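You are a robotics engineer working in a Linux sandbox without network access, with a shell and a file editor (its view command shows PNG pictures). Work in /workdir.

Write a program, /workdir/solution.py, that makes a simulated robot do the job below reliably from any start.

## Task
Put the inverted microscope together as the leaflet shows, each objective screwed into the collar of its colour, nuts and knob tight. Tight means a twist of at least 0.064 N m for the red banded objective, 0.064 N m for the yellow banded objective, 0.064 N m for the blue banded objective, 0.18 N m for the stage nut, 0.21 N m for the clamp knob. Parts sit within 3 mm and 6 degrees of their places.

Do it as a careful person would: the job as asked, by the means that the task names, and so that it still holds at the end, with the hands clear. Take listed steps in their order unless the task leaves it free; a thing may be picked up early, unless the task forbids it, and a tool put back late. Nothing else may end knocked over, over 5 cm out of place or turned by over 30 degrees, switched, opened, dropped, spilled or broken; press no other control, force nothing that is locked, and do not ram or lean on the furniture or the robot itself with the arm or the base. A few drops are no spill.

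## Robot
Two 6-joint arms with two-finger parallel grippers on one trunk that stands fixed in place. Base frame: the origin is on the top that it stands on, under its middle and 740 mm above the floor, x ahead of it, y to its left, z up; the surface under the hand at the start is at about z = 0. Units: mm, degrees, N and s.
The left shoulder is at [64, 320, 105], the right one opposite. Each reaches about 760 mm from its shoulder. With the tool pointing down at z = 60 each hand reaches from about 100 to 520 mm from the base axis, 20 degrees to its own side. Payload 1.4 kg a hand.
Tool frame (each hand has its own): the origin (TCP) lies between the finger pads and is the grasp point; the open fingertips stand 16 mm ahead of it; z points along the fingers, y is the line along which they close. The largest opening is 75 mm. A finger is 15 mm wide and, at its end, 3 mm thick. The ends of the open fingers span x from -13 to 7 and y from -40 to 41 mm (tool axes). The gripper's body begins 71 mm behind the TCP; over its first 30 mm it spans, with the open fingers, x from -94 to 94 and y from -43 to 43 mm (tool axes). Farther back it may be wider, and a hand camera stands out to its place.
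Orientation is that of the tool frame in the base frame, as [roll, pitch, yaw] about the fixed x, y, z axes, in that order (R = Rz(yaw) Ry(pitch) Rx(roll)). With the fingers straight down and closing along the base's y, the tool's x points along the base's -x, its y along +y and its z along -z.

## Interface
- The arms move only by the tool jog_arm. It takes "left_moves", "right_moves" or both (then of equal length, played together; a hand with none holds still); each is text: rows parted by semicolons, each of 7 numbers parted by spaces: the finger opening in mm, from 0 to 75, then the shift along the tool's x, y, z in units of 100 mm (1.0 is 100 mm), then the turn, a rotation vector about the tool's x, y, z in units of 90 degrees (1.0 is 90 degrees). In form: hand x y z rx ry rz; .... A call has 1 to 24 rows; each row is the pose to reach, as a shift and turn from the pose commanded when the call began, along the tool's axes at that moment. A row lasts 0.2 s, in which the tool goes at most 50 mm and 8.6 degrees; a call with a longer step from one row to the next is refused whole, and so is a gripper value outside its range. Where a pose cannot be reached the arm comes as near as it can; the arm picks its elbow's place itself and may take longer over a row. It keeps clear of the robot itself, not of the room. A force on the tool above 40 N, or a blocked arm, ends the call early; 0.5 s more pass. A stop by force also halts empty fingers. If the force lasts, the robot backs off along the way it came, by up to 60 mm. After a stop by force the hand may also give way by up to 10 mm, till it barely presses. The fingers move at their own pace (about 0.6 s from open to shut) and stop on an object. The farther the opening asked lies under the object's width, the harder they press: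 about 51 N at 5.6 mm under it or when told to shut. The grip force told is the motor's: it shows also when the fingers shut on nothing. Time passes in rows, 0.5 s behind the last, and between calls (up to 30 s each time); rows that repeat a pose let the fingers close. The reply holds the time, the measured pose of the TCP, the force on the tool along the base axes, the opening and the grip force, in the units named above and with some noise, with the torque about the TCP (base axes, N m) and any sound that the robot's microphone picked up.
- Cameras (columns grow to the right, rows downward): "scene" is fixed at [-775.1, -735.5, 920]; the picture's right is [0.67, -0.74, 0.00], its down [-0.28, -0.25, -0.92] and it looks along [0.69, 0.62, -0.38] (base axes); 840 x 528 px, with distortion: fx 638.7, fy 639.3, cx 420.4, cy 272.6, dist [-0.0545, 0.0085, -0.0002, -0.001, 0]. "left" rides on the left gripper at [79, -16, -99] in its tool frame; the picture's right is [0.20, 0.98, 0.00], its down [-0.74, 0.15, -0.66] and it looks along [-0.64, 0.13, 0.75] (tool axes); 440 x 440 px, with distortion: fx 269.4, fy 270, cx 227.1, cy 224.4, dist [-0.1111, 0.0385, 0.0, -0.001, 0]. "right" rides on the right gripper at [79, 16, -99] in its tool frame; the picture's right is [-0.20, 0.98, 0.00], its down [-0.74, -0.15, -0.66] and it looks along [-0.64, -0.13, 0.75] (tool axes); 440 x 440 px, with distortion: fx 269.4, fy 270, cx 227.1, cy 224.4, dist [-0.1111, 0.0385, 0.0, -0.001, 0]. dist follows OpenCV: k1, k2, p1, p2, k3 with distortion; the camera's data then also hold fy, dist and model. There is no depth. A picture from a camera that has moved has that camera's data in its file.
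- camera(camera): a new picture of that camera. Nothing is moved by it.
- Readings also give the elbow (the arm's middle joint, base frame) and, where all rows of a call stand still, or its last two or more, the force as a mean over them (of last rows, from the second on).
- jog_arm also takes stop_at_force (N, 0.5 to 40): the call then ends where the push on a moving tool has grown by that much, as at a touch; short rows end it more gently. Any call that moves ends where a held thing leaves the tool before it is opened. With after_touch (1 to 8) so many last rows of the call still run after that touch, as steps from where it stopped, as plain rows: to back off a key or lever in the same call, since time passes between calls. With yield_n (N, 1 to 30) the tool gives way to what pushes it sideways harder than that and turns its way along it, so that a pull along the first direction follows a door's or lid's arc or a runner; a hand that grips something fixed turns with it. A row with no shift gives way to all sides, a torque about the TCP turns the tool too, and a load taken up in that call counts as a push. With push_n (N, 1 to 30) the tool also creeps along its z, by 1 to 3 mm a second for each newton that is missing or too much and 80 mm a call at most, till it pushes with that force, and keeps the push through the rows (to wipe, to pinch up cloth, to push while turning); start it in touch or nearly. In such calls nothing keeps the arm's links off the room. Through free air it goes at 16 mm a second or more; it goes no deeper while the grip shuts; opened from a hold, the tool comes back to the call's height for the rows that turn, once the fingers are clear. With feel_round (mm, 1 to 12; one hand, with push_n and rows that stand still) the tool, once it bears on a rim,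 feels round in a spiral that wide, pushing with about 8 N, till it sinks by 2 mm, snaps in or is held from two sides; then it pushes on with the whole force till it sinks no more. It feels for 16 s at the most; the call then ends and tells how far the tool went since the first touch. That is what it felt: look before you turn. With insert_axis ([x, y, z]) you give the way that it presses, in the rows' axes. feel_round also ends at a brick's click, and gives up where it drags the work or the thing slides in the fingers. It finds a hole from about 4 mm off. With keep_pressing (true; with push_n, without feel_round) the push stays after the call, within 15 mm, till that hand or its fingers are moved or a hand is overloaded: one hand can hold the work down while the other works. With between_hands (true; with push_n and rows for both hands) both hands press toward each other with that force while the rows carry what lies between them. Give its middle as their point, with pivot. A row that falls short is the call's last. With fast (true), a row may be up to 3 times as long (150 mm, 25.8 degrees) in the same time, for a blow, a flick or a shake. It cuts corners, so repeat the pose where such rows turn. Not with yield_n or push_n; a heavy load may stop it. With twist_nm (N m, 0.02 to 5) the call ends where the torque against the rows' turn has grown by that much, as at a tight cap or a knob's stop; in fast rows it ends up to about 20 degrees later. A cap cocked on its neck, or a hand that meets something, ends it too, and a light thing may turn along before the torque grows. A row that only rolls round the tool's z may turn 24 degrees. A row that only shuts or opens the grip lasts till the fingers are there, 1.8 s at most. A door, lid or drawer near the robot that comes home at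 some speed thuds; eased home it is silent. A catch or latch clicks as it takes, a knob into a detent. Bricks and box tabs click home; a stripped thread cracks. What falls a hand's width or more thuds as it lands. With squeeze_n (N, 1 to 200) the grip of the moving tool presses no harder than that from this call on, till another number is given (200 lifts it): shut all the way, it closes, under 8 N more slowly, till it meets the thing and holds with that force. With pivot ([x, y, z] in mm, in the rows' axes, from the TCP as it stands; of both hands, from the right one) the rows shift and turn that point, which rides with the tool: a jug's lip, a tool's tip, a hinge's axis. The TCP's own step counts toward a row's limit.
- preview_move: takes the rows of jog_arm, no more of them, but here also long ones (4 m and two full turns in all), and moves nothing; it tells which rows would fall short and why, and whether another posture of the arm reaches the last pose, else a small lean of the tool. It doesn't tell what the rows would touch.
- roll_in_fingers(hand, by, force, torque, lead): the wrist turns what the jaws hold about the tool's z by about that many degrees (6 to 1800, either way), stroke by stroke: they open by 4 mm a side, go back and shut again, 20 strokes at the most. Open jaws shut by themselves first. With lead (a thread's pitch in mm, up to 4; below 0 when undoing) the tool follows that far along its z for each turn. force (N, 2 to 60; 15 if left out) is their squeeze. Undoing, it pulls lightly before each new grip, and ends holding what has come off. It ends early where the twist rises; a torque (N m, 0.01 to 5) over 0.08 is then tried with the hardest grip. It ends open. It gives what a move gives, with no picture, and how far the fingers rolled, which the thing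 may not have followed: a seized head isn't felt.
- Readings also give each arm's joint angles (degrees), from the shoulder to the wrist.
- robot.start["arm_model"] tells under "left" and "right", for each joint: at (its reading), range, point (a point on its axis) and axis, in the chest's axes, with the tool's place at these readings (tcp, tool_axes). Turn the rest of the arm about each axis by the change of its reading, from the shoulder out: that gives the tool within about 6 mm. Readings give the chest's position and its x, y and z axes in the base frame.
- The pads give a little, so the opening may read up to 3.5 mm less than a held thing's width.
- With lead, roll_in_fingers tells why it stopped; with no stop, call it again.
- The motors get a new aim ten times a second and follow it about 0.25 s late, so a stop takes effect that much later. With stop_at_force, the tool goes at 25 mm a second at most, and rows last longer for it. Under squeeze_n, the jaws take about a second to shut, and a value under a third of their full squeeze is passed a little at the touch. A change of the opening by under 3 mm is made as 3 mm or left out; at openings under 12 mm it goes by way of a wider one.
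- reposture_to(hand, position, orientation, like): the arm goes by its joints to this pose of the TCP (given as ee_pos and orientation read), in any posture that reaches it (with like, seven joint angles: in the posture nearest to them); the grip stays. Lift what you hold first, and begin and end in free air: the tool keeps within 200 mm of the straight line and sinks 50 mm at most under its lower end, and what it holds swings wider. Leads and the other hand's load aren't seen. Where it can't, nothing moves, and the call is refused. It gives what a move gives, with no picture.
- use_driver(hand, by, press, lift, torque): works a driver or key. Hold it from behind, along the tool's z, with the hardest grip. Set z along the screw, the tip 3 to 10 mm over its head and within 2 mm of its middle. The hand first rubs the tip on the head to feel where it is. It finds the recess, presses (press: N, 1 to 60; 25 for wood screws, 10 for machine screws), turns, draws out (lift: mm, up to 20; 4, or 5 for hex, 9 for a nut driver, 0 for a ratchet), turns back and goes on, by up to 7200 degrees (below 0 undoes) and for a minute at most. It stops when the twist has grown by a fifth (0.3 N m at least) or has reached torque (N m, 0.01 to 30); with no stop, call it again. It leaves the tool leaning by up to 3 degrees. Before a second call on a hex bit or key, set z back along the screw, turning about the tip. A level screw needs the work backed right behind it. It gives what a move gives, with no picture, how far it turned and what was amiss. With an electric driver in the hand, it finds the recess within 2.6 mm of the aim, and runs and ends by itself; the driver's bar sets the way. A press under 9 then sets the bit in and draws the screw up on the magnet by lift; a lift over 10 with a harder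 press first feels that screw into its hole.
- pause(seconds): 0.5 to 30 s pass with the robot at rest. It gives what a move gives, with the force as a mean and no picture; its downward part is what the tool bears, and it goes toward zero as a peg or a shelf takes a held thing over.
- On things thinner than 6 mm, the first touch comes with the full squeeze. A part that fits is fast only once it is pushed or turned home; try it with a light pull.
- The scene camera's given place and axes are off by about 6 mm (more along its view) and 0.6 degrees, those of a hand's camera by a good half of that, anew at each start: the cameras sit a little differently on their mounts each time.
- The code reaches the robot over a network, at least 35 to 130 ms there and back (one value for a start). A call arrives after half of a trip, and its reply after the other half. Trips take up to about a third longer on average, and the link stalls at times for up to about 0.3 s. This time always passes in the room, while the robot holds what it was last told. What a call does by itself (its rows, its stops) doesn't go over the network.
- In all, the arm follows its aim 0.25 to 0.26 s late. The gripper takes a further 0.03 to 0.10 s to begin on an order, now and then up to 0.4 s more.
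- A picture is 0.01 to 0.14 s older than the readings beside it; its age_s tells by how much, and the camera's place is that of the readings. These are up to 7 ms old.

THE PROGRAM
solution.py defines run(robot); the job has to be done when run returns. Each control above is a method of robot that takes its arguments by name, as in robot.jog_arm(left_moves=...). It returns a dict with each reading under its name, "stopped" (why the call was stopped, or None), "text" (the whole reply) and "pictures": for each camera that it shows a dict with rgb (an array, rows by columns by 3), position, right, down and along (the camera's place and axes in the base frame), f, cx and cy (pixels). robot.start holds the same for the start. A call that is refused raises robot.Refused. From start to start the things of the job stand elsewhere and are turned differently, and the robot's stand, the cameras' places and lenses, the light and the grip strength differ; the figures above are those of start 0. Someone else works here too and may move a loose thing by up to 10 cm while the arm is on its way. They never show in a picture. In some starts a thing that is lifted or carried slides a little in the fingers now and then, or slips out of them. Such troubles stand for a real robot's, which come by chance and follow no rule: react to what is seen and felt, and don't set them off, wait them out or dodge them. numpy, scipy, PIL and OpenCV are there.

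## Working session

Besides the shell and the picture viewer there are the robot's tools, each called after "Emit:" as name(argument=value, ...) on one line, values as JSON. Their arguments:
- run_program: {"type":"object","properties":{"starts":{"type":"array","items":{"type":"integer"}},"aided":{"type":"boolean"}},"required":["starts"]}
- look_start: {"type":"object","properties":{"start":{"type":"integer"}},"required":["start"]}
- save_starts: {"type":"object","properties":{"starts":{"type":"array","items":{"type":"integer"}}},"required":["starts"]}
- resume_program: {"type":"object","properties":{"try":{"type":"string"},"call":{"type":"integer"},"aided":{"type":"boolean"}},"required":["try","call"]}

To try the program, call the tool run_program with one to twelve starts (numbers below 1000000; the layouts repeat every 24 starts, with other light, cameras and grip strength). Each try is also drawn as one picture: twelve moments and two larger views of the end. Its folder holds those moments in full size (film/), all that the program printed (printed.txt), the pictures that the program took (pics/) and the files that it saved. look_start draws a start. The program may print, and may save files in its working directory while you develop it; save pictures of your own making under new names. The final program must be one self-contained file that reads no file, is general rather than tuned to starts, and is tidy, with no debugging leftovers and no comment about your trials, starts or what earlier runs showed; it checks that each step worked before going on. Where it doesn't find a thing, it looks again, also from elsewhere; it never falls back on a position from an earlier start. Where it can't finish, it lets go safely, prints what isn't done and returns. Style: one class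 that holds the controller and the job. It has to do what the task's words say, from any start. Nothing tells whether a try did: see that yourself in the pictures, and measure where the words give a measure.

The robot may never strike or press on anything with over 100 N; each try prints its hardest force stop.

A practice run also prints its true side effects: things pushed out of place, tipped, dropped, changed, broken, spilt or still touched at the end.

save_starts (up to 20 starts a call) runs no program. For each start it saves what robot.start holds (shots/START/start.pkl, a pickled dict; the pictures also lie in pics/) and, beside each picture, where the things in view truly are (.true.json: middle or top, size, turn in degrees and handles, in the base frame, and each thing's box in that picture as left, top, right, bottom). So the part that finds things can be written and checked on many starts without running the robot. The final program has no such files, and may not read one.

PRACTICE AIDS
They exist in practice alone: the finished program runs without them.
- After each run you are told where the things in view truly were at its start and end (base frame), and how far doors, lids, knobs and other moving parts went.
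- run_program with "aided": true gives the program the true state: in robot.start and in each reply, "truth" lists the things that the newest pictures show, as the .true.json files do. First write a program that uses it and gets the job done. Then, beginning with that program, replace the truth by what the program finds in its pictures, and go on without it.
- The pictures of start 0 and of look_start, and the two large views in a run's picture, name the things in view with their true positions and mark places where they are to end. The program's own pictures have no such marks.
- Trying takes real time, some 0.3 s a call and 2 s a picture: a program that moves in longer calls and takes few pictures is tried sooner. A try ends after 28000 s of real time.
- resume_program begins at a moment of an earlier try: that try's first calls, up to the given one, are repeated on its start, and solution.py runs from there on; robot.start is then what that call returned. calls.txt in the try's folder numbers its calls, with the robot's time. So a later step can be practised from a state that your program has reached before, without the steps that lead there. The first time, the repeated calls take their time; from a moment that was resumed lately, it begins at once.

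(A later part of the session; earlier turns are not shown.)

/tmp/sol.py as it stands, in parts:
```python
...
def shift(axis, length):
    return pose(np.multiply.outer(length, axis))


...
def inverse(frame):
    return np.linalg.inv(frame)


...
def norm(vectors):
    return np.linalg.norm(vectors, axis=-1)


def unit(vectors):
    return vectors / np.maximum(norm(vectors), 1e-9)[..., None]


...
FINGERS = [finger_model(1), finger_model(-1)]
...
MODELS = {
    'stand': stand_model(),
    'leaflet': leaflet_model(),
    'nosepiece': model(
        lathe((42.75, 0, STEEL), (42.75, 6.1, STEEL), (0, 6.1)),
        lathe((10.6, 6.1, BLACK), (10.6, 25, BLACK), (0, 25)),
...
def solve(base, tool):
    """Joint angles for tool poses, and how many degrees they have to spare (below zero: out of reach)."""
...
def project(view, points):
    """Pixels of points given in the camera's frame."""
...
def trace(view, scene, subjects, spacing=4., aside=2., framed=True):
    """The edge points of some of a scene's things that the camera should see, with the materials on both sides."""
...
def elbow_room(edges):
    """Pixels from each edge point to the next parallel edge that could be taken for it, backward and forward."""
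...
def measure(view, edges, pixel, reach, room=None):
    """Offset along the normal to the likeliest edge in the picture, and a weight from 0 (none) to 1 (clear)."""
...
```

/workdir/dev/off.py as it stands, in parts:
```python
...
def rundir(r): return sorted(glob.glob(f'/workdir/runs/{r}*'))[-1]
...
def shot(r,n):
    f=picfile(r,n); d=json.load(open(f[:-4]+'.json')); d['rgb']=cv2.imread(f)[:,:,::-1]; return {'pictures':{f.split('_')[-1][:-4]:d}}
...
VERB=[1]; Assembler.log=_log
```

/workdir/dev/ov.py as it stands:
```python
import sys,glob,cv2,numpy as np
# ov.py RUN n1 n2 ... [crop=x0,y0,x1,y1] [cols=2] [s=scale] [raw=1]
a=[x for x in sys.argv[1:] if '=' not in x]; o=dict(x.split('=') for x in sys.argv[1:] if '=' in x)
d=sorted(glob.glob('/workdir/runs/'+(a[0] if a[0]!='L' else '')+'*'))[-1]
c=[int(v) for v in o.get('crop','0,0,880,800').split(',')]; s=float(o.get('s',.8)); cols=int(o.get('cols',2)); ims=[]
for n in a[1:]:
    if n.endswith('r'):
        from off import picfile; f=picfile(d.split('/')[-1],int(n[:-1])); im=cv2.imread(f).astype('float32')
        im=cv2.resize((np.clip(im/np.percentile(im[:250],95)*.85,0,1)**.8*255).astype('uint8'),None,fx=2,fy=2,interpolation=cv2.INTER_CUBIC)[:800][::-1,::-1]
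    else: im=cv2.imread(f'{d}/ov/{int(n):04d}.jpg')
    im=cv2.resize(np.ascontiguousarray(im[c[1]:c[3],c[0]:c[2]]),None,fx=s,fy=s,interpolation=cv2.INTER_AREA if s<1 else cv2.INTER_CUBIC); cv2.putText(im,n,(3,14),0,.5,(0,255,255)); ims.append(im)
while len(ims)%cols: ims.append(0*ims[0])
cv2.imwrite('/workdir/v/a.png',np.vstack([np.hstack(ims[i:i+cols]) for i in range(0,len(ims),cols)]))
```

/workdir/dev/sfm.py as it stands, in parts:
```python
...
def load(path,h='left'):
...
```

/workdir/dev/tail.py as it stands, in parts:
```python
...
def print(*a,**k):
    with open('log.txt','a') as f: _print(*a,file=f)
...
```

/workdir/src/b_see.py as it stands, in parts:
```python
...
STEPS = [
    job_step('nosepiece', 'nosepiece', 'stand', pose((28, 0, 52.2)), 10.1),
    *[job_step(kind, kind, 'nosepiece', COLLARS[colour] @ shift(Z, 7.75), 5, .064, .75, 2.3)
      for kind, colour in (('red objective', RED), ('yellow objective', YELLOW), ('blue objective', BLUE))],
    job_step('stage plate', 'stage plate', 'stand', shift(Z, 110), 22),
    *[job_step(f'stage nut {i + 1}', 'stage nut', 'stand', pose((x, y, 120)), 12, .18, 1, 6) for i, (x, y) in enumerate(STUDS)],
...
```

```bash
cd /workdir && W=170 dev/L | grep -E 'CK|TROUBLE|Trouble|plan|strokes|inspected|forget|Not done|Error' | head -80
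```

```text
[11 25s] forget stage plate
[27 72s] CK survey
[27 72s] plan nosepiece left cost 16.28 pitch 0 width 21.2 [59. 13. 112. 56. -1. 1.]
[38 100s] CK nosepiece brought
[48 112s] inspected [-0.22 0.29 -1.14 0.23 0.63 -0.18] 0.73
[48 112s] CK nosepiece done
[48 112s] plan red objective left cost 16.29 pitch 7 width 22.5 [77. -6. 129. 50. -1. 5.]
[61 139s] CK red objective brought
[80 164s] inspected [0.33 0.63 3.67 -0.05 0.94 0.] 0.65
[80 164s] CK red objective on thread
[80 164s] strokes left 43.58 pitch 0 stroke 210
[106 240s] CK red objective tight
[110 244s] inspected [-0.03 -0.55 0.54 0.46 0.48 -0.] 0.65
[110 244s] CK red objective done
[110 244s] plan yellow objective left cost 14.38 pitch 14 width 22.5 [67. 27. 89. 50. -1. 4.]
[123 271s] CK yellow objective brought
[132 281s] inspected [-0.35 -0.14 2.95 -0.38 0.12 0.] 0.63
[132 281s] CK yellow objective on thread
[132 281s] strokes left 48.39 pitch 7 stroke 210
[158 356s] CK yellow objective tight
[162 360s] inspected [-0.06 -0.79 0.47 -0. -0.02 0.] 0.68
[162 360s] CK yellow objective done
[162 360s] plan blue objective left cost 14.49 pitch 14 width 22.5 [50. 17. 103. 47. -2. 5.]
[176 390s] CK blue objective brought
[185 402s] inspected [-0.03 0.01 3.28 0.35 0.18 -0.] 0.75
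[185 402s] CK blue objective on thread
[185 402s] strokes left 51.6 pitch 0 stroke 165
[213 485s] CK blue objective tight
[217 489s] inspected [-0. -0.74 1.11 0.18 0.09 -0.] 0.71
[217 489s] CK blue objective done
[217 489s] plan stage plate left cost 20.54 pitch 14 width 57.5 [-57. 3. 125. 43. 8. -44.]
[230 518s] CK stage plate brought
[245 537s] inspected [0.01 -0.27 -0.5 -0.01 -0.06 0.1] 0.63
[245 537s] CK stage plate done
[245 537s] plan stage nut left cost 22.07 pitch 21 width 26 [-41. 21. 104. 36. 4. -13.]
[258 561s] CK stage nut 1 brought
[268 574s] inspected [0.24 -0.79 6.84 -0.13 -0.11 -0.] 0.72
[268 574s] CK stage nut 1 on thread
[268 574s] strokes left 74.03 pitch 28 stroke 120
[324 718s] CK stage nut 1 tight
[328 722s] inspected [2.35 -2.48 2.24 -1.39 -1.01 0.] 0.66
[328 722s] CK TROUBLE the stage nut 1 does not sit well
Trouble: the stage nut 1 does not sit well.
[331 727s] plan stage nut left cost 21.91 pitch 28 width 26 [11. -3. 104. 53. -3. 4.]
[333 730s] forget stage nut
[333 730s] CK TROUBLE the stage nut is not where it was
Trouble: the stage nut is not where it was.
[348 762s] plan stage nut left cost 19.75 pitch 21 width 26 [-35. 37. 79. 44. 2. -8.]
[359 784s] CK stage nut 1 brought
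[429 873s] CK TROUBLE the stage nut 1 does not find its seat
Trouble: the stage nut 1 does not find its seat.
[434 883s] CK stage nut brought
[441 892s] inspected [-2.52 2.3 2.62 0.91 1.12 -0.] 0.69
[455 922s] plan stage nut left cost 19.39 pitch 21 width 26 [80. -1. 128. 34. 0. -1.]
[467 949s] CK stage nut 1 brought
[537 1037s] CK TROUBLE the stage nut 1 does not find its seat
Trouble: the stage nut 1 does not find its seat.
[542 1047s] CK stage nut brought
[549 1056s] inspected [0.21 1.04 0.16 0.03 0.1 0.] 0.7
[561 1082s] plan stage nut left cost 19.39 pitch 21 width 26 [70. -18. 143. 34. -1. 2.]
[573 1112s] CK stage nut 1 brought
[643 1201s] CK TROUBLE the stage nut 1 does not find its seat
Trouble: the stage nut 1 does not find its seat.
[648 1211s] CK stage nut brought
[655 1220s] inspected [-3.49 1.96 2.65 0.93 2.07 -0.] 0.62
[667 1249s] plan stage nut left cost 19.46 pitch 21 width 26 [67. -9. 136. 35. 1. -5.]
[669 1255s] forget stage nut
[669 1255s] CK TROUBLE the stage nut is not where it was
Trouble: the stage nut is not where it was.
Not done: stage nut 1, stage nut 2, dish ring, culture dish, lamp pillar, lamp arm, clamp knob, condenser, light filter, lamp housing, eyepiece 1, eyepiece 2, eyecup 1, e
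```

```bash
cd /workdir && W=200 dev/L 'nut 1 brought' | sed -n 1,75p; python3 dev/ov.py L 268 328 333 s=1
```

```text
[258 561s] CK stage nut 1 brought
[260 564s] look left 386/483 s4 stand83 nosepiece53 plate63 nut65 ring69 condenser79 housing83 eyepiece67
[260 564s] lined [0.06 -2.67 13.87 -0.64 -0.32 0.]
[262 568s] pecked [0. -0. 0.] [0.16 -0.56 8.41 -0.19 -0.01 -0.] [1.3 1. 0.6]
[263 569s] pressed [0.03 -0.45 5.61 -0.19 0.18 -0.] [1.1 1. 6.2]
[264 569s] look left 375/473 s3 stand82 nosepiece54 yellow50 plate60 nut63 ring65 condenser80 housing81 eyepiece70
[264 569s] seen [-0.12 -0.12 6.06 -0.08 0.21 0.]
[268 574s] look left 52/62 s2 nut72
[268 574s] inspected [0.24 -0.79 6.84 -0.13 -0.11 -0.] 0.72
[268 574s] CK stage nut 1 on thread
[268 574s] strokes left 74.03 pitch 28 stroke 120
[268 574s] travel left [[10. 4. 89. 67. -2. 4.] [4. 6. 86. 75. 18. -50.] [3. 6. 87. 75. 24. -60.]] 3 [18.18 16.56] 20
[271 579s] look left 447/514 s11 stand81 plate89 nut68 ring77 knob73 condenser82 housing82 eyepiece72 eyecup79 eyecup79
[273 582s] look left 346/433 s2 stand89 plate61 nut58 condenser79 housing76 eyepiece75 eyecup76
[274 585s] stroke 0 107 5.9 [-0.74 0.94 4.9] [-3.1 -1.9 1.4] 0.03 25.0
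[276 591s] stroke 1 214 5.6 [-0.22 1.51 4.03] [-0.7 -1.6 -0.5] 0.08 24.6
[278 597s] stroke 2 321 5.31 [-0.39 1.37 3.19] [-3.6 -2.2 0.1] 0.08 25.0
[280 600s] look left 336/427 s3 stand86 plate61 nut58 condenser78 housing75 eyepiece74 eyecup75
[280 600s] seen [0.25 0.48 5.1 -0.02 0.01 0.]
[281 604s] stroke 3 428 5.1 [-0.25 1.5 4.47] [-1.5 -1.5 -0.6] 0.05 24.6
[283 610s] stroke 4 536 4.8 [-0.03 0.23 3.82] [-3. -1.6 0.6] 0.04 25.0
[285 616s] stroke 5 643 4.5 [-1.53 0.63 2.85] [-1.5 -2.1 0.3] 0.02 24.6
[287 620s] look left 335/422 s3 stand90 plate60 nut55 condenser77 housing73 eyepiece75 eyecup55 eyecup74
[287 620s] seen [0.58 0.28 4.37 0.01 -0.03 0.]
[288 623s] stroke 6 750 4.37 [-0.77 0.49 2.99] [-2.8 -1.4 0.2] 0.05 25.0
[290 629s] stroke 7 857 4.07 [-1.73 0.28 3.24] [-2.8 -1.5 0.1] 0.07 25.0
[292 635s] stroke 8 964 3.77 [-1.35 0.52 3.66] [-3. -1. -0.4] 0.07 24.6
[294 638s] look left 340/428 s3 stand86 plate58 nut60 condenser80 housing73 eyepiece76 eyecup64 eyecup78
[294 638s] seen [0.93 0.06 3.77 0.06 -0.04 0.]
[295 642s] stroke 9 1071 3.77 [-1.34 0.65 3.01] [-0.9 -1.3 0.7] 0.03 25.0
[297 648s] stroke 10 1179 3.47 [-0.96 1.04 2.19] [-3. -1.2 0.3] 0.05 24.6
[299 654s] stroke 11 1287 3.17 [-0.67 1.02 1.9] [-2.4 -0.8 1.1] 0.09 25.0
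[301 657s] look left 320/405 s3 stand86 plate59 nut60 condenser80 housing73 eyepiece75 eyecup75
[301 657s] seen [1.23 -0.02 3.01 0.06 -0.08 -0.]
[302 661s] stroke 12 1394 3.01 [-0.6 1.08 1.84] [-1.9 -0.4 0.2] 0.0 25.0
[304 667s] stroke 13 1501 2.72 [-0.59 1.15 2.05] [0.8 -0.8 0.3] 0.09 24.6
[306 673s] stroke 14 1608 2.42 [-0.43 1.43 1.56] [-1.2 -1.8 -0.6] 0.07 25.0
[308 676s] look left 323/408 s1 stand87 plate59 nut56 condenser77 housing73 eyepiece78 eyecup68 eyecup76
[308 676s] seen [1.45 -0.23 2.16 -0.05 -0.1 -0.]
[309 680s] stroke 15 1716 2.16 [-1.85 0.22 1.07] [-3. -2.1 -0.4] 0.0 24.6
[311 686s] stroke 16 1822 1.86 [-0.26 1.53 1.24] [-2.7 -1.1 1.] 0.05 25.0
[313 692s] stroke 17 1929 1.57 [-0.43 1.23 0.43] [-2.4 -2.2 -0.1] 0.0 24.6
[315 695s] look left 324/401 s1 stand87 plate61 nut59 condenser77 housing76 eyepiece76 eyecup76
[315 695s] seen [1.58 -0.3 1.38 -0.29 -0.09 -0.]
[316 700s] stroke 18 2037 1.38 [-0.01 1.66 1.04] [0.6 -3. -0.3] 0.08 25.0
[318 707s] stroke 19 2144 1.08 [-1.83 0.31 0.39] [-1.3 -1.5 0.] 0.07 25.0
 [320] TEXT ['stopped in row 5 (left hand): the torque grew by the amount asked; the commanded pose is now the measured one']
[320 712s] stroke 20 2162 0.78 [0.53 -0.34 0.52] [-2.4 0.4 0.3] -0.11 24.6
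[321 713s] tighten 19.59 [0.05 -0.02 0.18]
[322 715s] tighten 23.0 [-0.05 -0.1 0.19]
[323 716s] tighten 26.07 [-0.04 -0.04 0.33]
[324 718s] tighten 29.3 [-0.07 0.02 0.41]
[324 718s] CK stage nut 1 tight
[328 722s] slip stage nut [-0.37 0.64 0.17 0.08 -0.58 0.2] 0.62 0.54
[328 722s] look left 53/66 s0 nut66
[328 722s] inspected [2.35 -2.48 2.24 -1.39 -1.01 0.] 0.66
[328 722s] CK TROUBLE the stage nut 1 does not sit well
Trouble: the stage nut 1 does not sit well.
[331 727s] plan stage nut left cost 21.91 pitch 28 width 26 [11. -3. 104. 53. -3. 4.]
[331 727s] travel left [[6. -0. 90. 67. 13. -29.] [11. 0. 86. 68. -3. 4.]] 1 [32.8 32.8] 20
[333 730s] look left 276/314 s1 stand81 plate82 nut21 ring79 condenser78 housing80 eyepiece67
[333 730s] forget stage nut
[333 730s] CK TROUBLE the stage nut is not where it was
Trouble: the stage nut is not where it was.
[336 735s] travel left [[11. 3. 76. 76. -3. 3.] [24. 17. 79. 67. -7. 19.]] 1 [32.8 32.8] 20
[338 738s] look left 350/461 s7 stand48 plate65 ring80 condenser78 housing82 eyepiece67 eyecup78
[338 738s] travel left [[24. 17. 79. 67. -7. 18.] [33. -0. 96. 70. -5. 28.] [47. -11. 112. 78. -4. 62.]] 5 [32.8 32.8] 20
[341 743s] look left 323/363 s4 stand74 nosepiece56 plate73 ring76 condenser73 eyepiece77 eyecup84 eyecup80
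[341 743s] travel left [[47. -11. 112. 78. -4. 62.] [37. 43. 46. 75. 4. -12.]] 1 [32.8 32.8] 20
[343 748s] look left 374/427 s5 knob78 condenser83 housing79 eyepiece75 eyecup74 eyecup79
[343 748s] travel left [[37. 42. 46. 75. 4. -12.] [64. 21. 71. 79. 16. -56.]] 1 [32.8 32.8] 20
[345 752s] look left 49/53 s4 knob77 eyepiece77
[345 752s] travel left [[64. 21. 71. 79. 16. -56.] [-33. 15. 71. 81. -20. 54.]] 1 [32.8 32.8] 20
[348 762s] look left 255/284 s5 nut79 dish64 pillar83 arm77 filter56
[348 762s] plan stage nut left cost 19.75 pitch 21 width 26 [-35. 37. 79. 44. 2. -8.]
```

View /workdir/v/a.png

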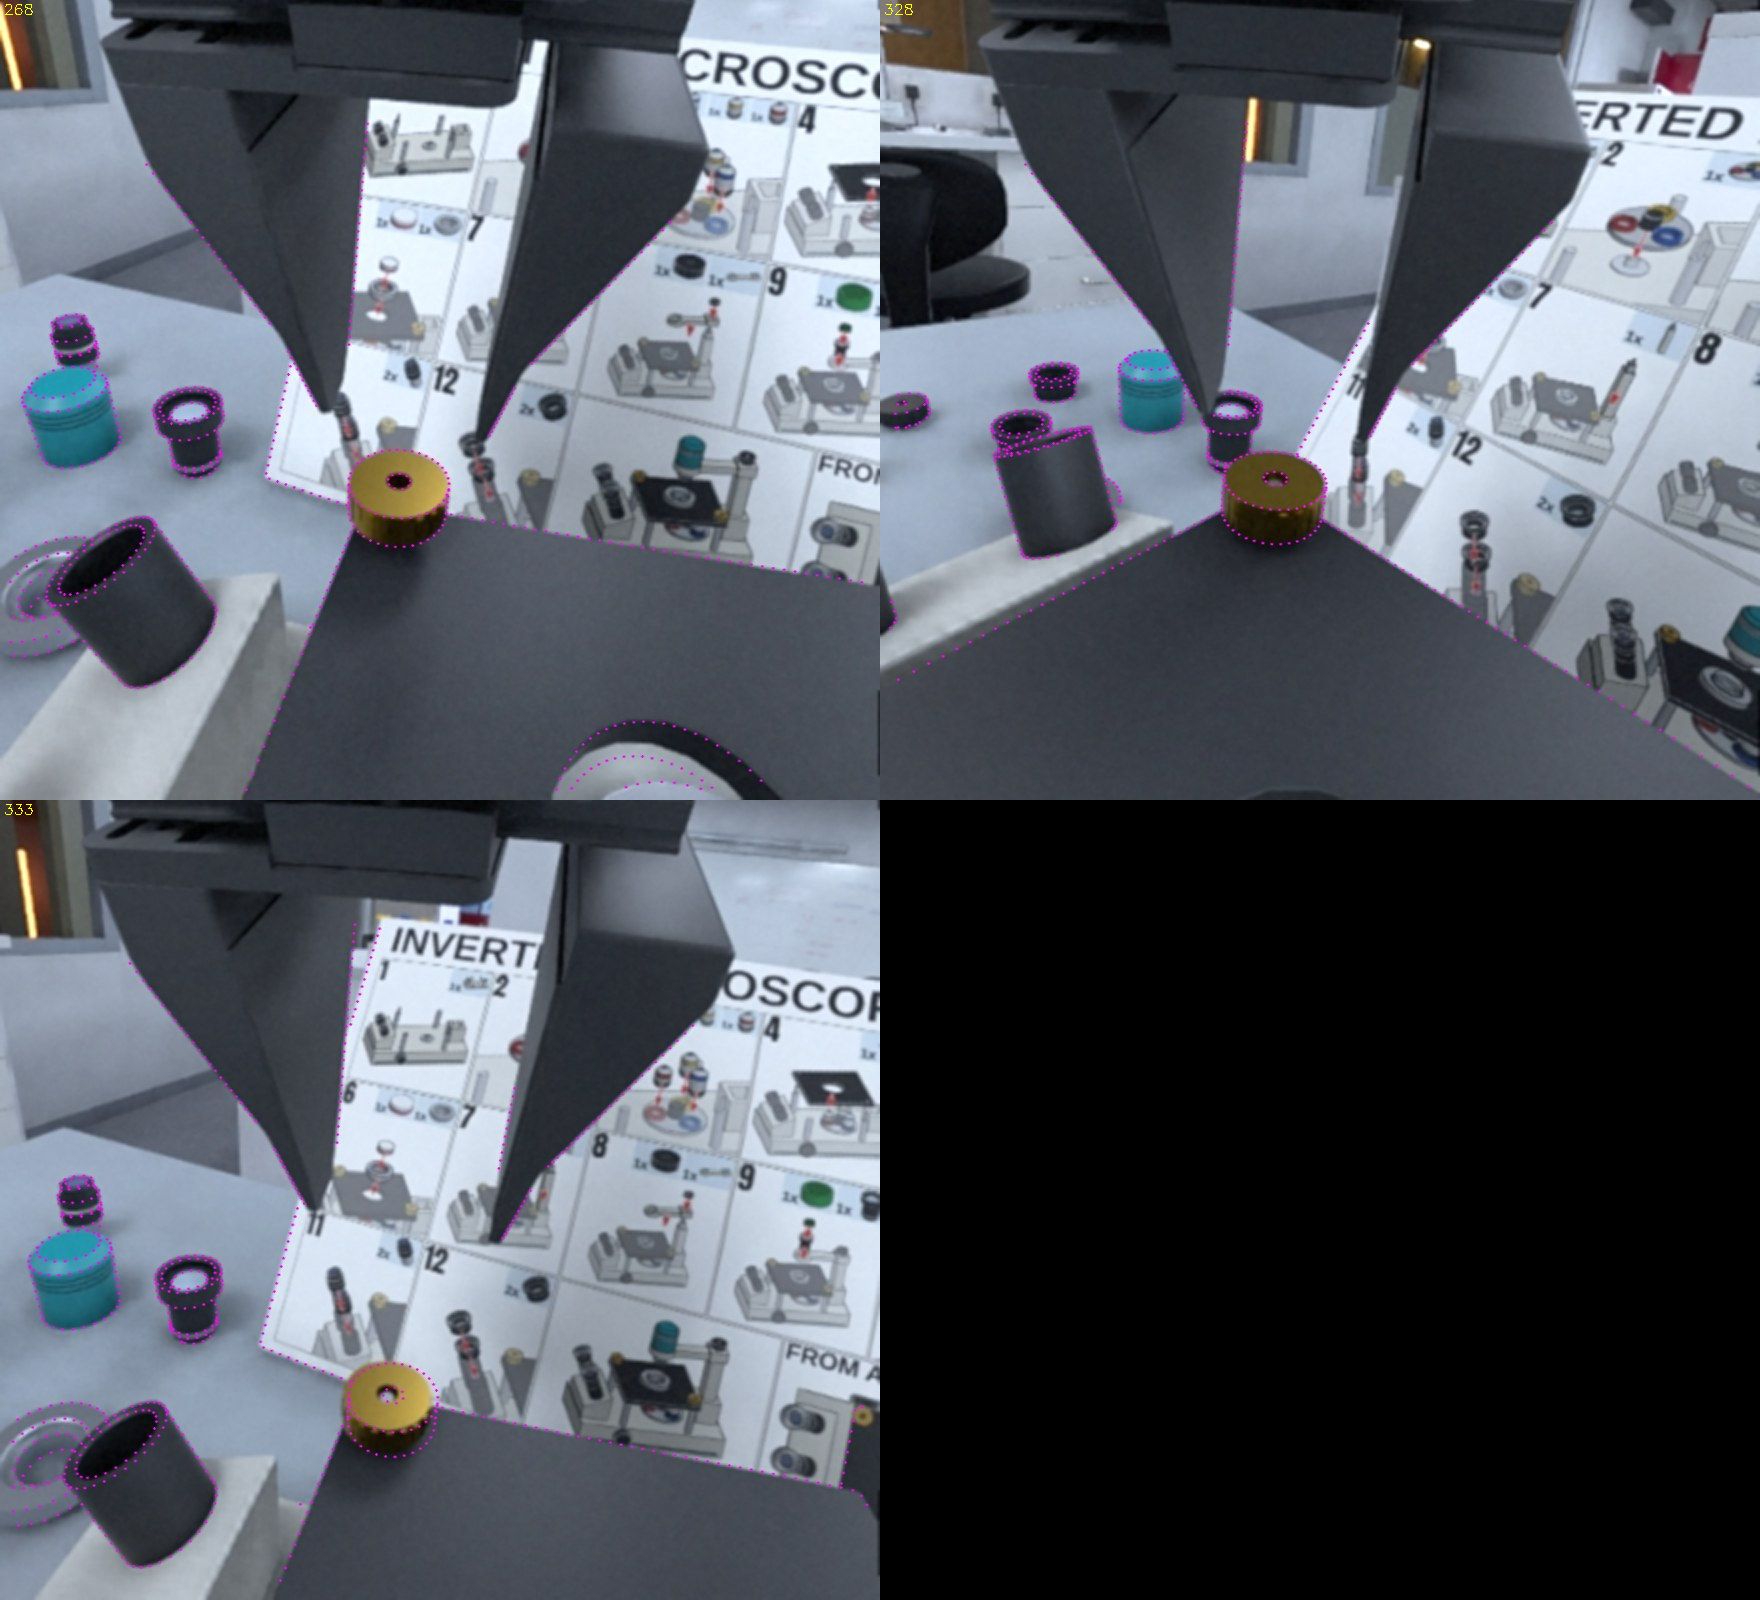

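```bash
cd /workdir/dev && cat ov.py && cat > res.py <<'EOF'
"""res.py RUN 'step name' height n1 n2 ...: radial and axial residual of each curve of a part put at its seat"""
from off import *
VERB[0]=0
r,name,h=sys.argv[1:4]; r=sorted(glob.glob('/workdir/runs/*'))[-1].split('/')[-1][:3] if r=='L' else r
L={l['n']:l for l in pickle.load(open(rundir(r)+'/looks.pkl','rb'))}
step=[s for s in STEPS if s.name==name or s.kind==name][0]; acc={}
for n in map(int,sys.argv[4:]):
    l=L[n]; sh=shot(r,n)['pictures'][l['arm']]
    view=Record(image=cv2.GaussianBlur(np.asarray(sh['rgb'],np.float32),(0,0),.6),grain=2.,lens=np.array([[sh['f'],0,sh['cx']],[0,sh['fy'],sh['cy']],[0,0,1]]),distortion=np.array(sh['dist'],float))
    th=l['things']; C=inverse(l['cam'])
    if h=='est':
        k=min([i for i,t in enumerate(th) if t[0]==step.kind],key=lambda i:norm((C@th[i][1])[:3,3])); F=th[k][1]
    else:
        hk=[s.kind for s in STEPS if s.name==step.host] or ['stand']
        F=[t[1] for t in th if t[0]==hk[0] and (t[2] or t[0]=='stand')][0]@step.seat@shift(Z,float(h))
        k=min([i for i,t in enumerate(th) if t[0]==step.kind],key=lambda i:norm((th[i][1]-F)[:3,3]))
    sc=[(f,C@l['tool']@shift(Y,s*l['gap']/2)) for f,s in zip(FINGERS,(1,-1))]+[(MODELS[t[0]],C@(F if i==k else t[1])) for i,t in enumerate(th)]
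    e=trace(view,sc,[k+2],2); room=elbow_room(e); off,cl=measure(view,e,e.pixel,3,room)
    R=(C@F)[:3,:3]; J=lambda d:((project(view,e.point+.01*d@R.T)-e.pixel)*e.normal).sum(1)/.01
    jr,jz,jx,jy=J(unit(e.local*[1,1,0])),J(Z+0*e.local),J(X+0*e.local),J(Y+0*e.local)
    for i in np.flatnonzero(cl>.4):
        c=e.curve[i]%1000; body=MODELS[step.kind]
        key=f'arc r{norm(body.arcs[c,3:6]):.1f} z{body.arcs[c,2]:.1f}' if c<len(body.arcs) else f'side r{norm(e.local[e.curve==e.curve[i],:2]).mean():.1f} z{e.local[e.curve==e.curve[i],2].mean()//8*8:.0f}'
        acc.setdefault(key,[]).append((jr[i],jz[i],off[i]))
for k,v in sorted(acc.items()):
    v=np.array(v); w=np.ones(len(v))
    for _ in range(5):
        x=np.linalg.solve((v[:,:2].T*w)@v[:,:2]+np.eye(2)*1.,(v[:,:2].T*w)@v[:,2]); res=v[:,2]-v[:,:2]@x; w=1/(1+(res/.5)**2)
    if len(v)>5: print(k,len(v),'dr,dz',x,'mad',np.median(abs(res)).round(2))
EOF
python3 res.py L 'stage nut 1' 0 328 333; python3 res.py L 'stage nut 1' 6 268 271 273;  python3 res.py L 'stage nut 1' est 348 350; python3 res.py L 'blue objective' 0 217;  python3 res.py L 'red objective' 0 110 162 217; python3 res.py L 'stage plate' 0 245 268 271 333
```

```text
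import sys,glob,cv2,numpy as np
# ov.py RUN n1 n2 ... [crop=x0,y0,x1,y1] [cols=2] [s=scale] [raw=1]
a=[x for x in sys.argv[1:] if '=' not in x]; o=dict(x.split('=') for x in sys.argv[1:] if '=' in x)
d=sorted(glob.glob('/workdir/runs/'+(a[0] if a[0]!='L' else '')+'*'))[-1]
c=[int(v) for v in o.get('crop','0,0,880,800').split(',')]; s=float(o.get('s',.8)); cols=int(o.get('cols',2)); ims=[]
for n in a[1:]:
    if n.endswith('r'):
        from off import picfile; f=picfile(d.split('/')[-1],int(n[:-1])); im=cv2.imread(f).astype('float32')
        im=cv2.resize((np.clip(im/np.percentile(im[:250],95)*.85,0,1)**.8*255).astype('uint8'),None,fx=2,fy=2,interpolation=cv2.INTER_CUBIC)[:800][::-1,::-1]
    else: im=cv2.imread(f'{d}/ov/{int(n):04d}.jpg')
    im=cv2.resize(np.ascontiguousarray(im[c[1]:c[3],c[0]:c[2]]),None,fx=s,fy=s,interpolation=cv2.INTER_AREA if s<1 else cv2.INTER_CUBIC); cv2.putText(im,n,(3,14),0,.5,(0,255,255)); ims.append(im)
while len(ims)%cols: ims.append(0*ims[0])
cv2.imwrite('/workdir/v/a.png',np.vstack([np.hstack(ims[i:i+cols]) for i in range(0,len(ims),cols)]))
arc r13.0 z14.0 127 dr,dz [-0.01  0.08] mad 0.16
arc r13.0 z4.0 12 dr,dz [0.13 0.09] mad 0.15
arc r3.0 z14.0 30 dr,dz [0.13 0.1 ] mad 0.25
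side r13.0 z8 31 dr,dz [ 0.38 -0.  ] mad 0.33
arc r13.0 z14.0 199 dr,dz [ 0.05 -0.01] mad 0.2
arc r13.0 z4.0 61 dr,dz [-0.22 -0.61] mad 0.31
arc r3.0 z14.0 56 dr,dz [0.13 0.04] mad 0.24
side r13.0 z8 54 dr,dz [ 0.42 -0.  ] mad 0.48
arc r13.0 z14.0 99 dr,dz [-0.01 -0.06] mad 0.2
arc r13.0 z4.0 43 dr,dz [0.04 0.18] mad 0.22
arc r3.0 z14.0 23 dr,dz [0.02 0.16] mad 0.1
side r13.0 z8 22 dr,dz [ 0.49 -0.  ] mad 0.18
arc r11.2 z31.0 27 dr,dz [-0.42  1.08] mad 0.49
arc r11.2 z37.0 24 dr,dz [-0.9   0.84] mad 0.79
arc r11.3 z5.0 25 dr,dz [-0.83  0.73] mad 0.37
arc r2.7 z45.0 17 dr,dz [0.9  0.31] mad 0.44
arc r4.9 z45.0 24 dr,dz [-0.29 -0.33] mad 0.61
side r11.2 z16 39 dr,dz [0.23 0.  ] mad 0.99
side r11.2 z32 10 dr,dz [-0.5  0. ] mad 1.21
arc r11.2 z19.0 60 dr,dz [-0.34  1.01] mad 0.27
arc r11.2 z25.0 61 dr,dz [-0.45  0.89] mad 0.34
arc r11.3 z5.0 55 dr,dz [-0.81  0.31] mad 0.28
arc r2.7 z33.0 39 dr,dz [-0.07  1.52] mad 0.45
arc r4.9 z33.0 59 dr,dz [-0.17  1.29] mad 0.59
side r11.2 z16 6 dr,dz [ 0.2 -0. ] mad 0.08
side r11.2 z8 29 dr,dz [0.17 0.  ] mad 0.92
side r11.3 z8 17 dr,dz [0.06 0.  ] mad 0.28
side r8.0 z24 7 dr,dz [-0.02 -0.02] mad 0.06
arc r22.0 z0.0 15 dr,dz [-0.1   0.04] mad 3.07
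arc r24.3 z10.0 100 dr,dz [ 0.32 -0.35] mad 0.41
arc r3.6 z10.0 13 dr,dz [-0.4  -0.48] mad 0.25
side r109.7 z0 10 dr,dz [ 0.33 -0.  ] mad 0.12
side r83.0 z8 46 dr,dz [-0.41 -0.53] mad 0.12
side r83.3 z8 31 dr,dz [-0.44 -0.68] mad 0.21
side r84.2 z8 41 dr,dz [-0.3  -0.38] mad 0.11
side r84.8 z8 56 dr,dz [-0.57 -0.42] mad 0.17
side r86.7 z8 32 dr,dz [-0.14 -0.18] mad 0.17
side r88.4 z8 23 dr,dz [-0.07 -0.02] mad 0.06
side r88.8 z8 48 dr,dz [-0.17 -0.63] mad 0.2
side r90.5 z8 105 dr,dz [-0.24 -0.27] mad 0.11
```

```bash
cd /workdir/dev && python3 - <<'EOF'
import pickle,numpy as np
from off import *
L=pickle.load(open(rundir('019')+'/looks.pkl','rb'))
for k in ['clamp knob','dish ring','condenser','lamp housing','eyepiece','eyecup','light filter','culture dish']:
    c=sorted([(norm((t[1]-l['cam'])[:3,3]).round(),l['n']) for l in L for t in l['things'] if t[0]==k and t[3] and t[3]>.5])[:6]
    print(k,c[0][0],c[-1][0],flush=True); os.system(f"python3 res.py 019 '{k}' est "+' '.join(str(n) for _,n in c))
EOF
```

```text
clamp knob 209.0 281.0
arc r15.8 z15.0 207 dr,dz [0.26 0.18] mad 0.21
arc r15.8 z4.0 89 dr,dz [ 0.24 -0.36] mad 0.11
arc r3.0 z15.0 58 dr,dz [0.02 0.43] mad 0.14
side r15.8 z8 57 dr,dz [0.46 0.  ] mad 0.21
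dish ring 193.0 251.0
arc r13.8 z0.0 22 dr,dz [ 0.37 -0.15] mad 0.55
arc r13.8 z12.0 275 dr,dz [-0.05  0.07] mad 0.08
arc r18.8 z17.0 334 dr,dz [ 0.33 -0.12] mad 0.32
arc r29.0 z17.0 357 dr,dz [0.02 0.04] mad 0.07
arc r29.0 z7.0 116 dr,dz [-0.13 -0.17] mad 0.09
side r29.0 z8 20 dr,dz [-0.03  0.  ] mad 0.07
condenser 198.0 306.0
arc r10.8 z42.3 153 dr,dz [0.11 0.04] mad 0.1
arc r11.7 z0.0 15 dr,dz [ 0.   -0.09] mad 0.06
arc r14.8 z10.8 120 dr,dz [0.21 0.23] mad 0.1
arc r14.8 z7.4 118 dr,dz [-0.03 -0.06] mad 0.16
arc r16.3 z48.0 191 dr,dz [-0.2  -0.94] mad 0.25
arc r19.9 z36.2 93 dr,dz [-0.   -0.19] mad 0.11
arc r19.9 z48.0 244 dr,dz [0.17 0.17] mad 0.16
side r13.2 z0 6 dr,dz [ 0.09 -0.07] mad 0.08
side r14.7 z0 10 dr,dz [ 0. -0.] mad 0.25
side r14.7 z16 16 dr,dz [-0. -0.] mad 0.17
side r14.7 z8 32 dr,dz [0.08 0.  ] mad 0.24
side r14.8 z0 6 dr,dz [-0.56 -0.  ] mad 0.27
side r14.8 z16 18 dr,dz [-0.07 -0.  ] mad 0.28
side r14.8 z8 11 dr,dz [ 0.02 -0.  ] mad 0.28
side r19.8 z40 19 dr,dz [ 0.06 -0.  ] mad 0.1
side r19.9 z40 56 dr,dz [ 0.13 -0.  ] mad 0.22
lamp housing 205.0 331.0
arc r18.9 z50.0 207 dr,dz [0.08 0.11] mad 0.12
arc r24.8 z0.0 129 dr,dz [ 0.1  -0.11] mad 0.11
arc r24.8 z43.8 214 dr,dz [0.16 0.04] mad 0.13
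side r21.8 z40 38 dr,dz [0.02 0.02] mad 0.15
side r24.7 z16 102 dr,dz [-0.14  0.  ] mad 0.51
side r24.8 z16 63 dr,dz [-0.22  0.  ] mad 0.43
side r24.8 z24 14 dr,dz [-0.01 -0.  ] mad 0.13
eyepiece 151.0 230.0
arc r11.3 z0.0 69 dr,dz [0.11 0.5 ] mad 0.11
arc r11.8 z54.0 200 dr,dz [-0.24  0.16] mad 0.32
arc r14.8 z22.0 148 dr,dz [ 0.07 -0.15] mad 0.11
arc r14.8 z31.0 83 dr,dz [-0.4   1.41] mad 0.43
arc r14.8 z33.0 121 dr,dz [-0.14  1.65] mad 0.4
arc r14.8 z43.8 151 dr,dz [0.12 0.07] mad 0.18
arc r7.8 z54.0 201 dr,dz [0.1  0.04] mad 0.13
side r11.3 z0 28 dr,dz [ 0.12 -0.  ] mad 0.8
side r11.3 z8 11 dr,dz [0.11 0.  ] mad 0.09
side r11.8 z48 47 dr,dz [ 0.73 -0.  ] mad 0.39
side r11.9 z48 14 dr,dz [ 0.53 -0.  ] mad 0.59
side r14.8 z24 56 dr,dz [ 0.06 -0.  ] mad 0.45
side r14.8 z32 71 dr,dz [-0.01 -0.  ] mad 0.19
side r14.9 z24 9 dr,dz [ 0.05 -0.  ] mad 0.14
side r14.9 z32 20 dr,dz [-0.03  0.  ] mad 0.22
eyecup 227.0 268.0
arc r13.4 z0.0 56 dr,dz [-0.4   0.76] mad 0.08
arc r14.0 z20.0 181 dr,dz [ 0.33 -1.79] mad 0.14
arc r16.2 z0.0 123 dr,dz [0.19 0.15] mad 0.07
arc r19.0 z14.7 57 dr,dz [-0.07 -0.28] mad 0.12
arc r19.0 z20.0 266 dr,dz [0.01 0.04] mad 0.09
side r16.2 z0 18 dr,dz [ 0.22 -0.  ] mad 0.12
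side r19.0 z16 24 dr,dz [ 0.02 -0.  ] mad 0.11
light filter 201.0 472.0
arc r12.9 z14.0 180 dr,dz [-0.17 -0.13] mad 0.21
arc r15.8 z0.3 107 dr,dz [-0.54 -0.42] mad 0.16
arc r15.8 z13.6 217 dr,dz [-0.33 -0.31] mad 0.34
side r15.8 z0 62 dr,dz [ 0.09 -0.  ] mad 0.17
culture dish 283.0 361.0
arc r17.4 z1.2 127 dr,dz [0.34 0.09] mad 0.13
arc r17.4 z6.1 251 dr,dz [0.15 0.1 ] mad 0.2
side r17.4 z0 21 dr,dz [ 0.69 -0.  ] mad 0.18
```

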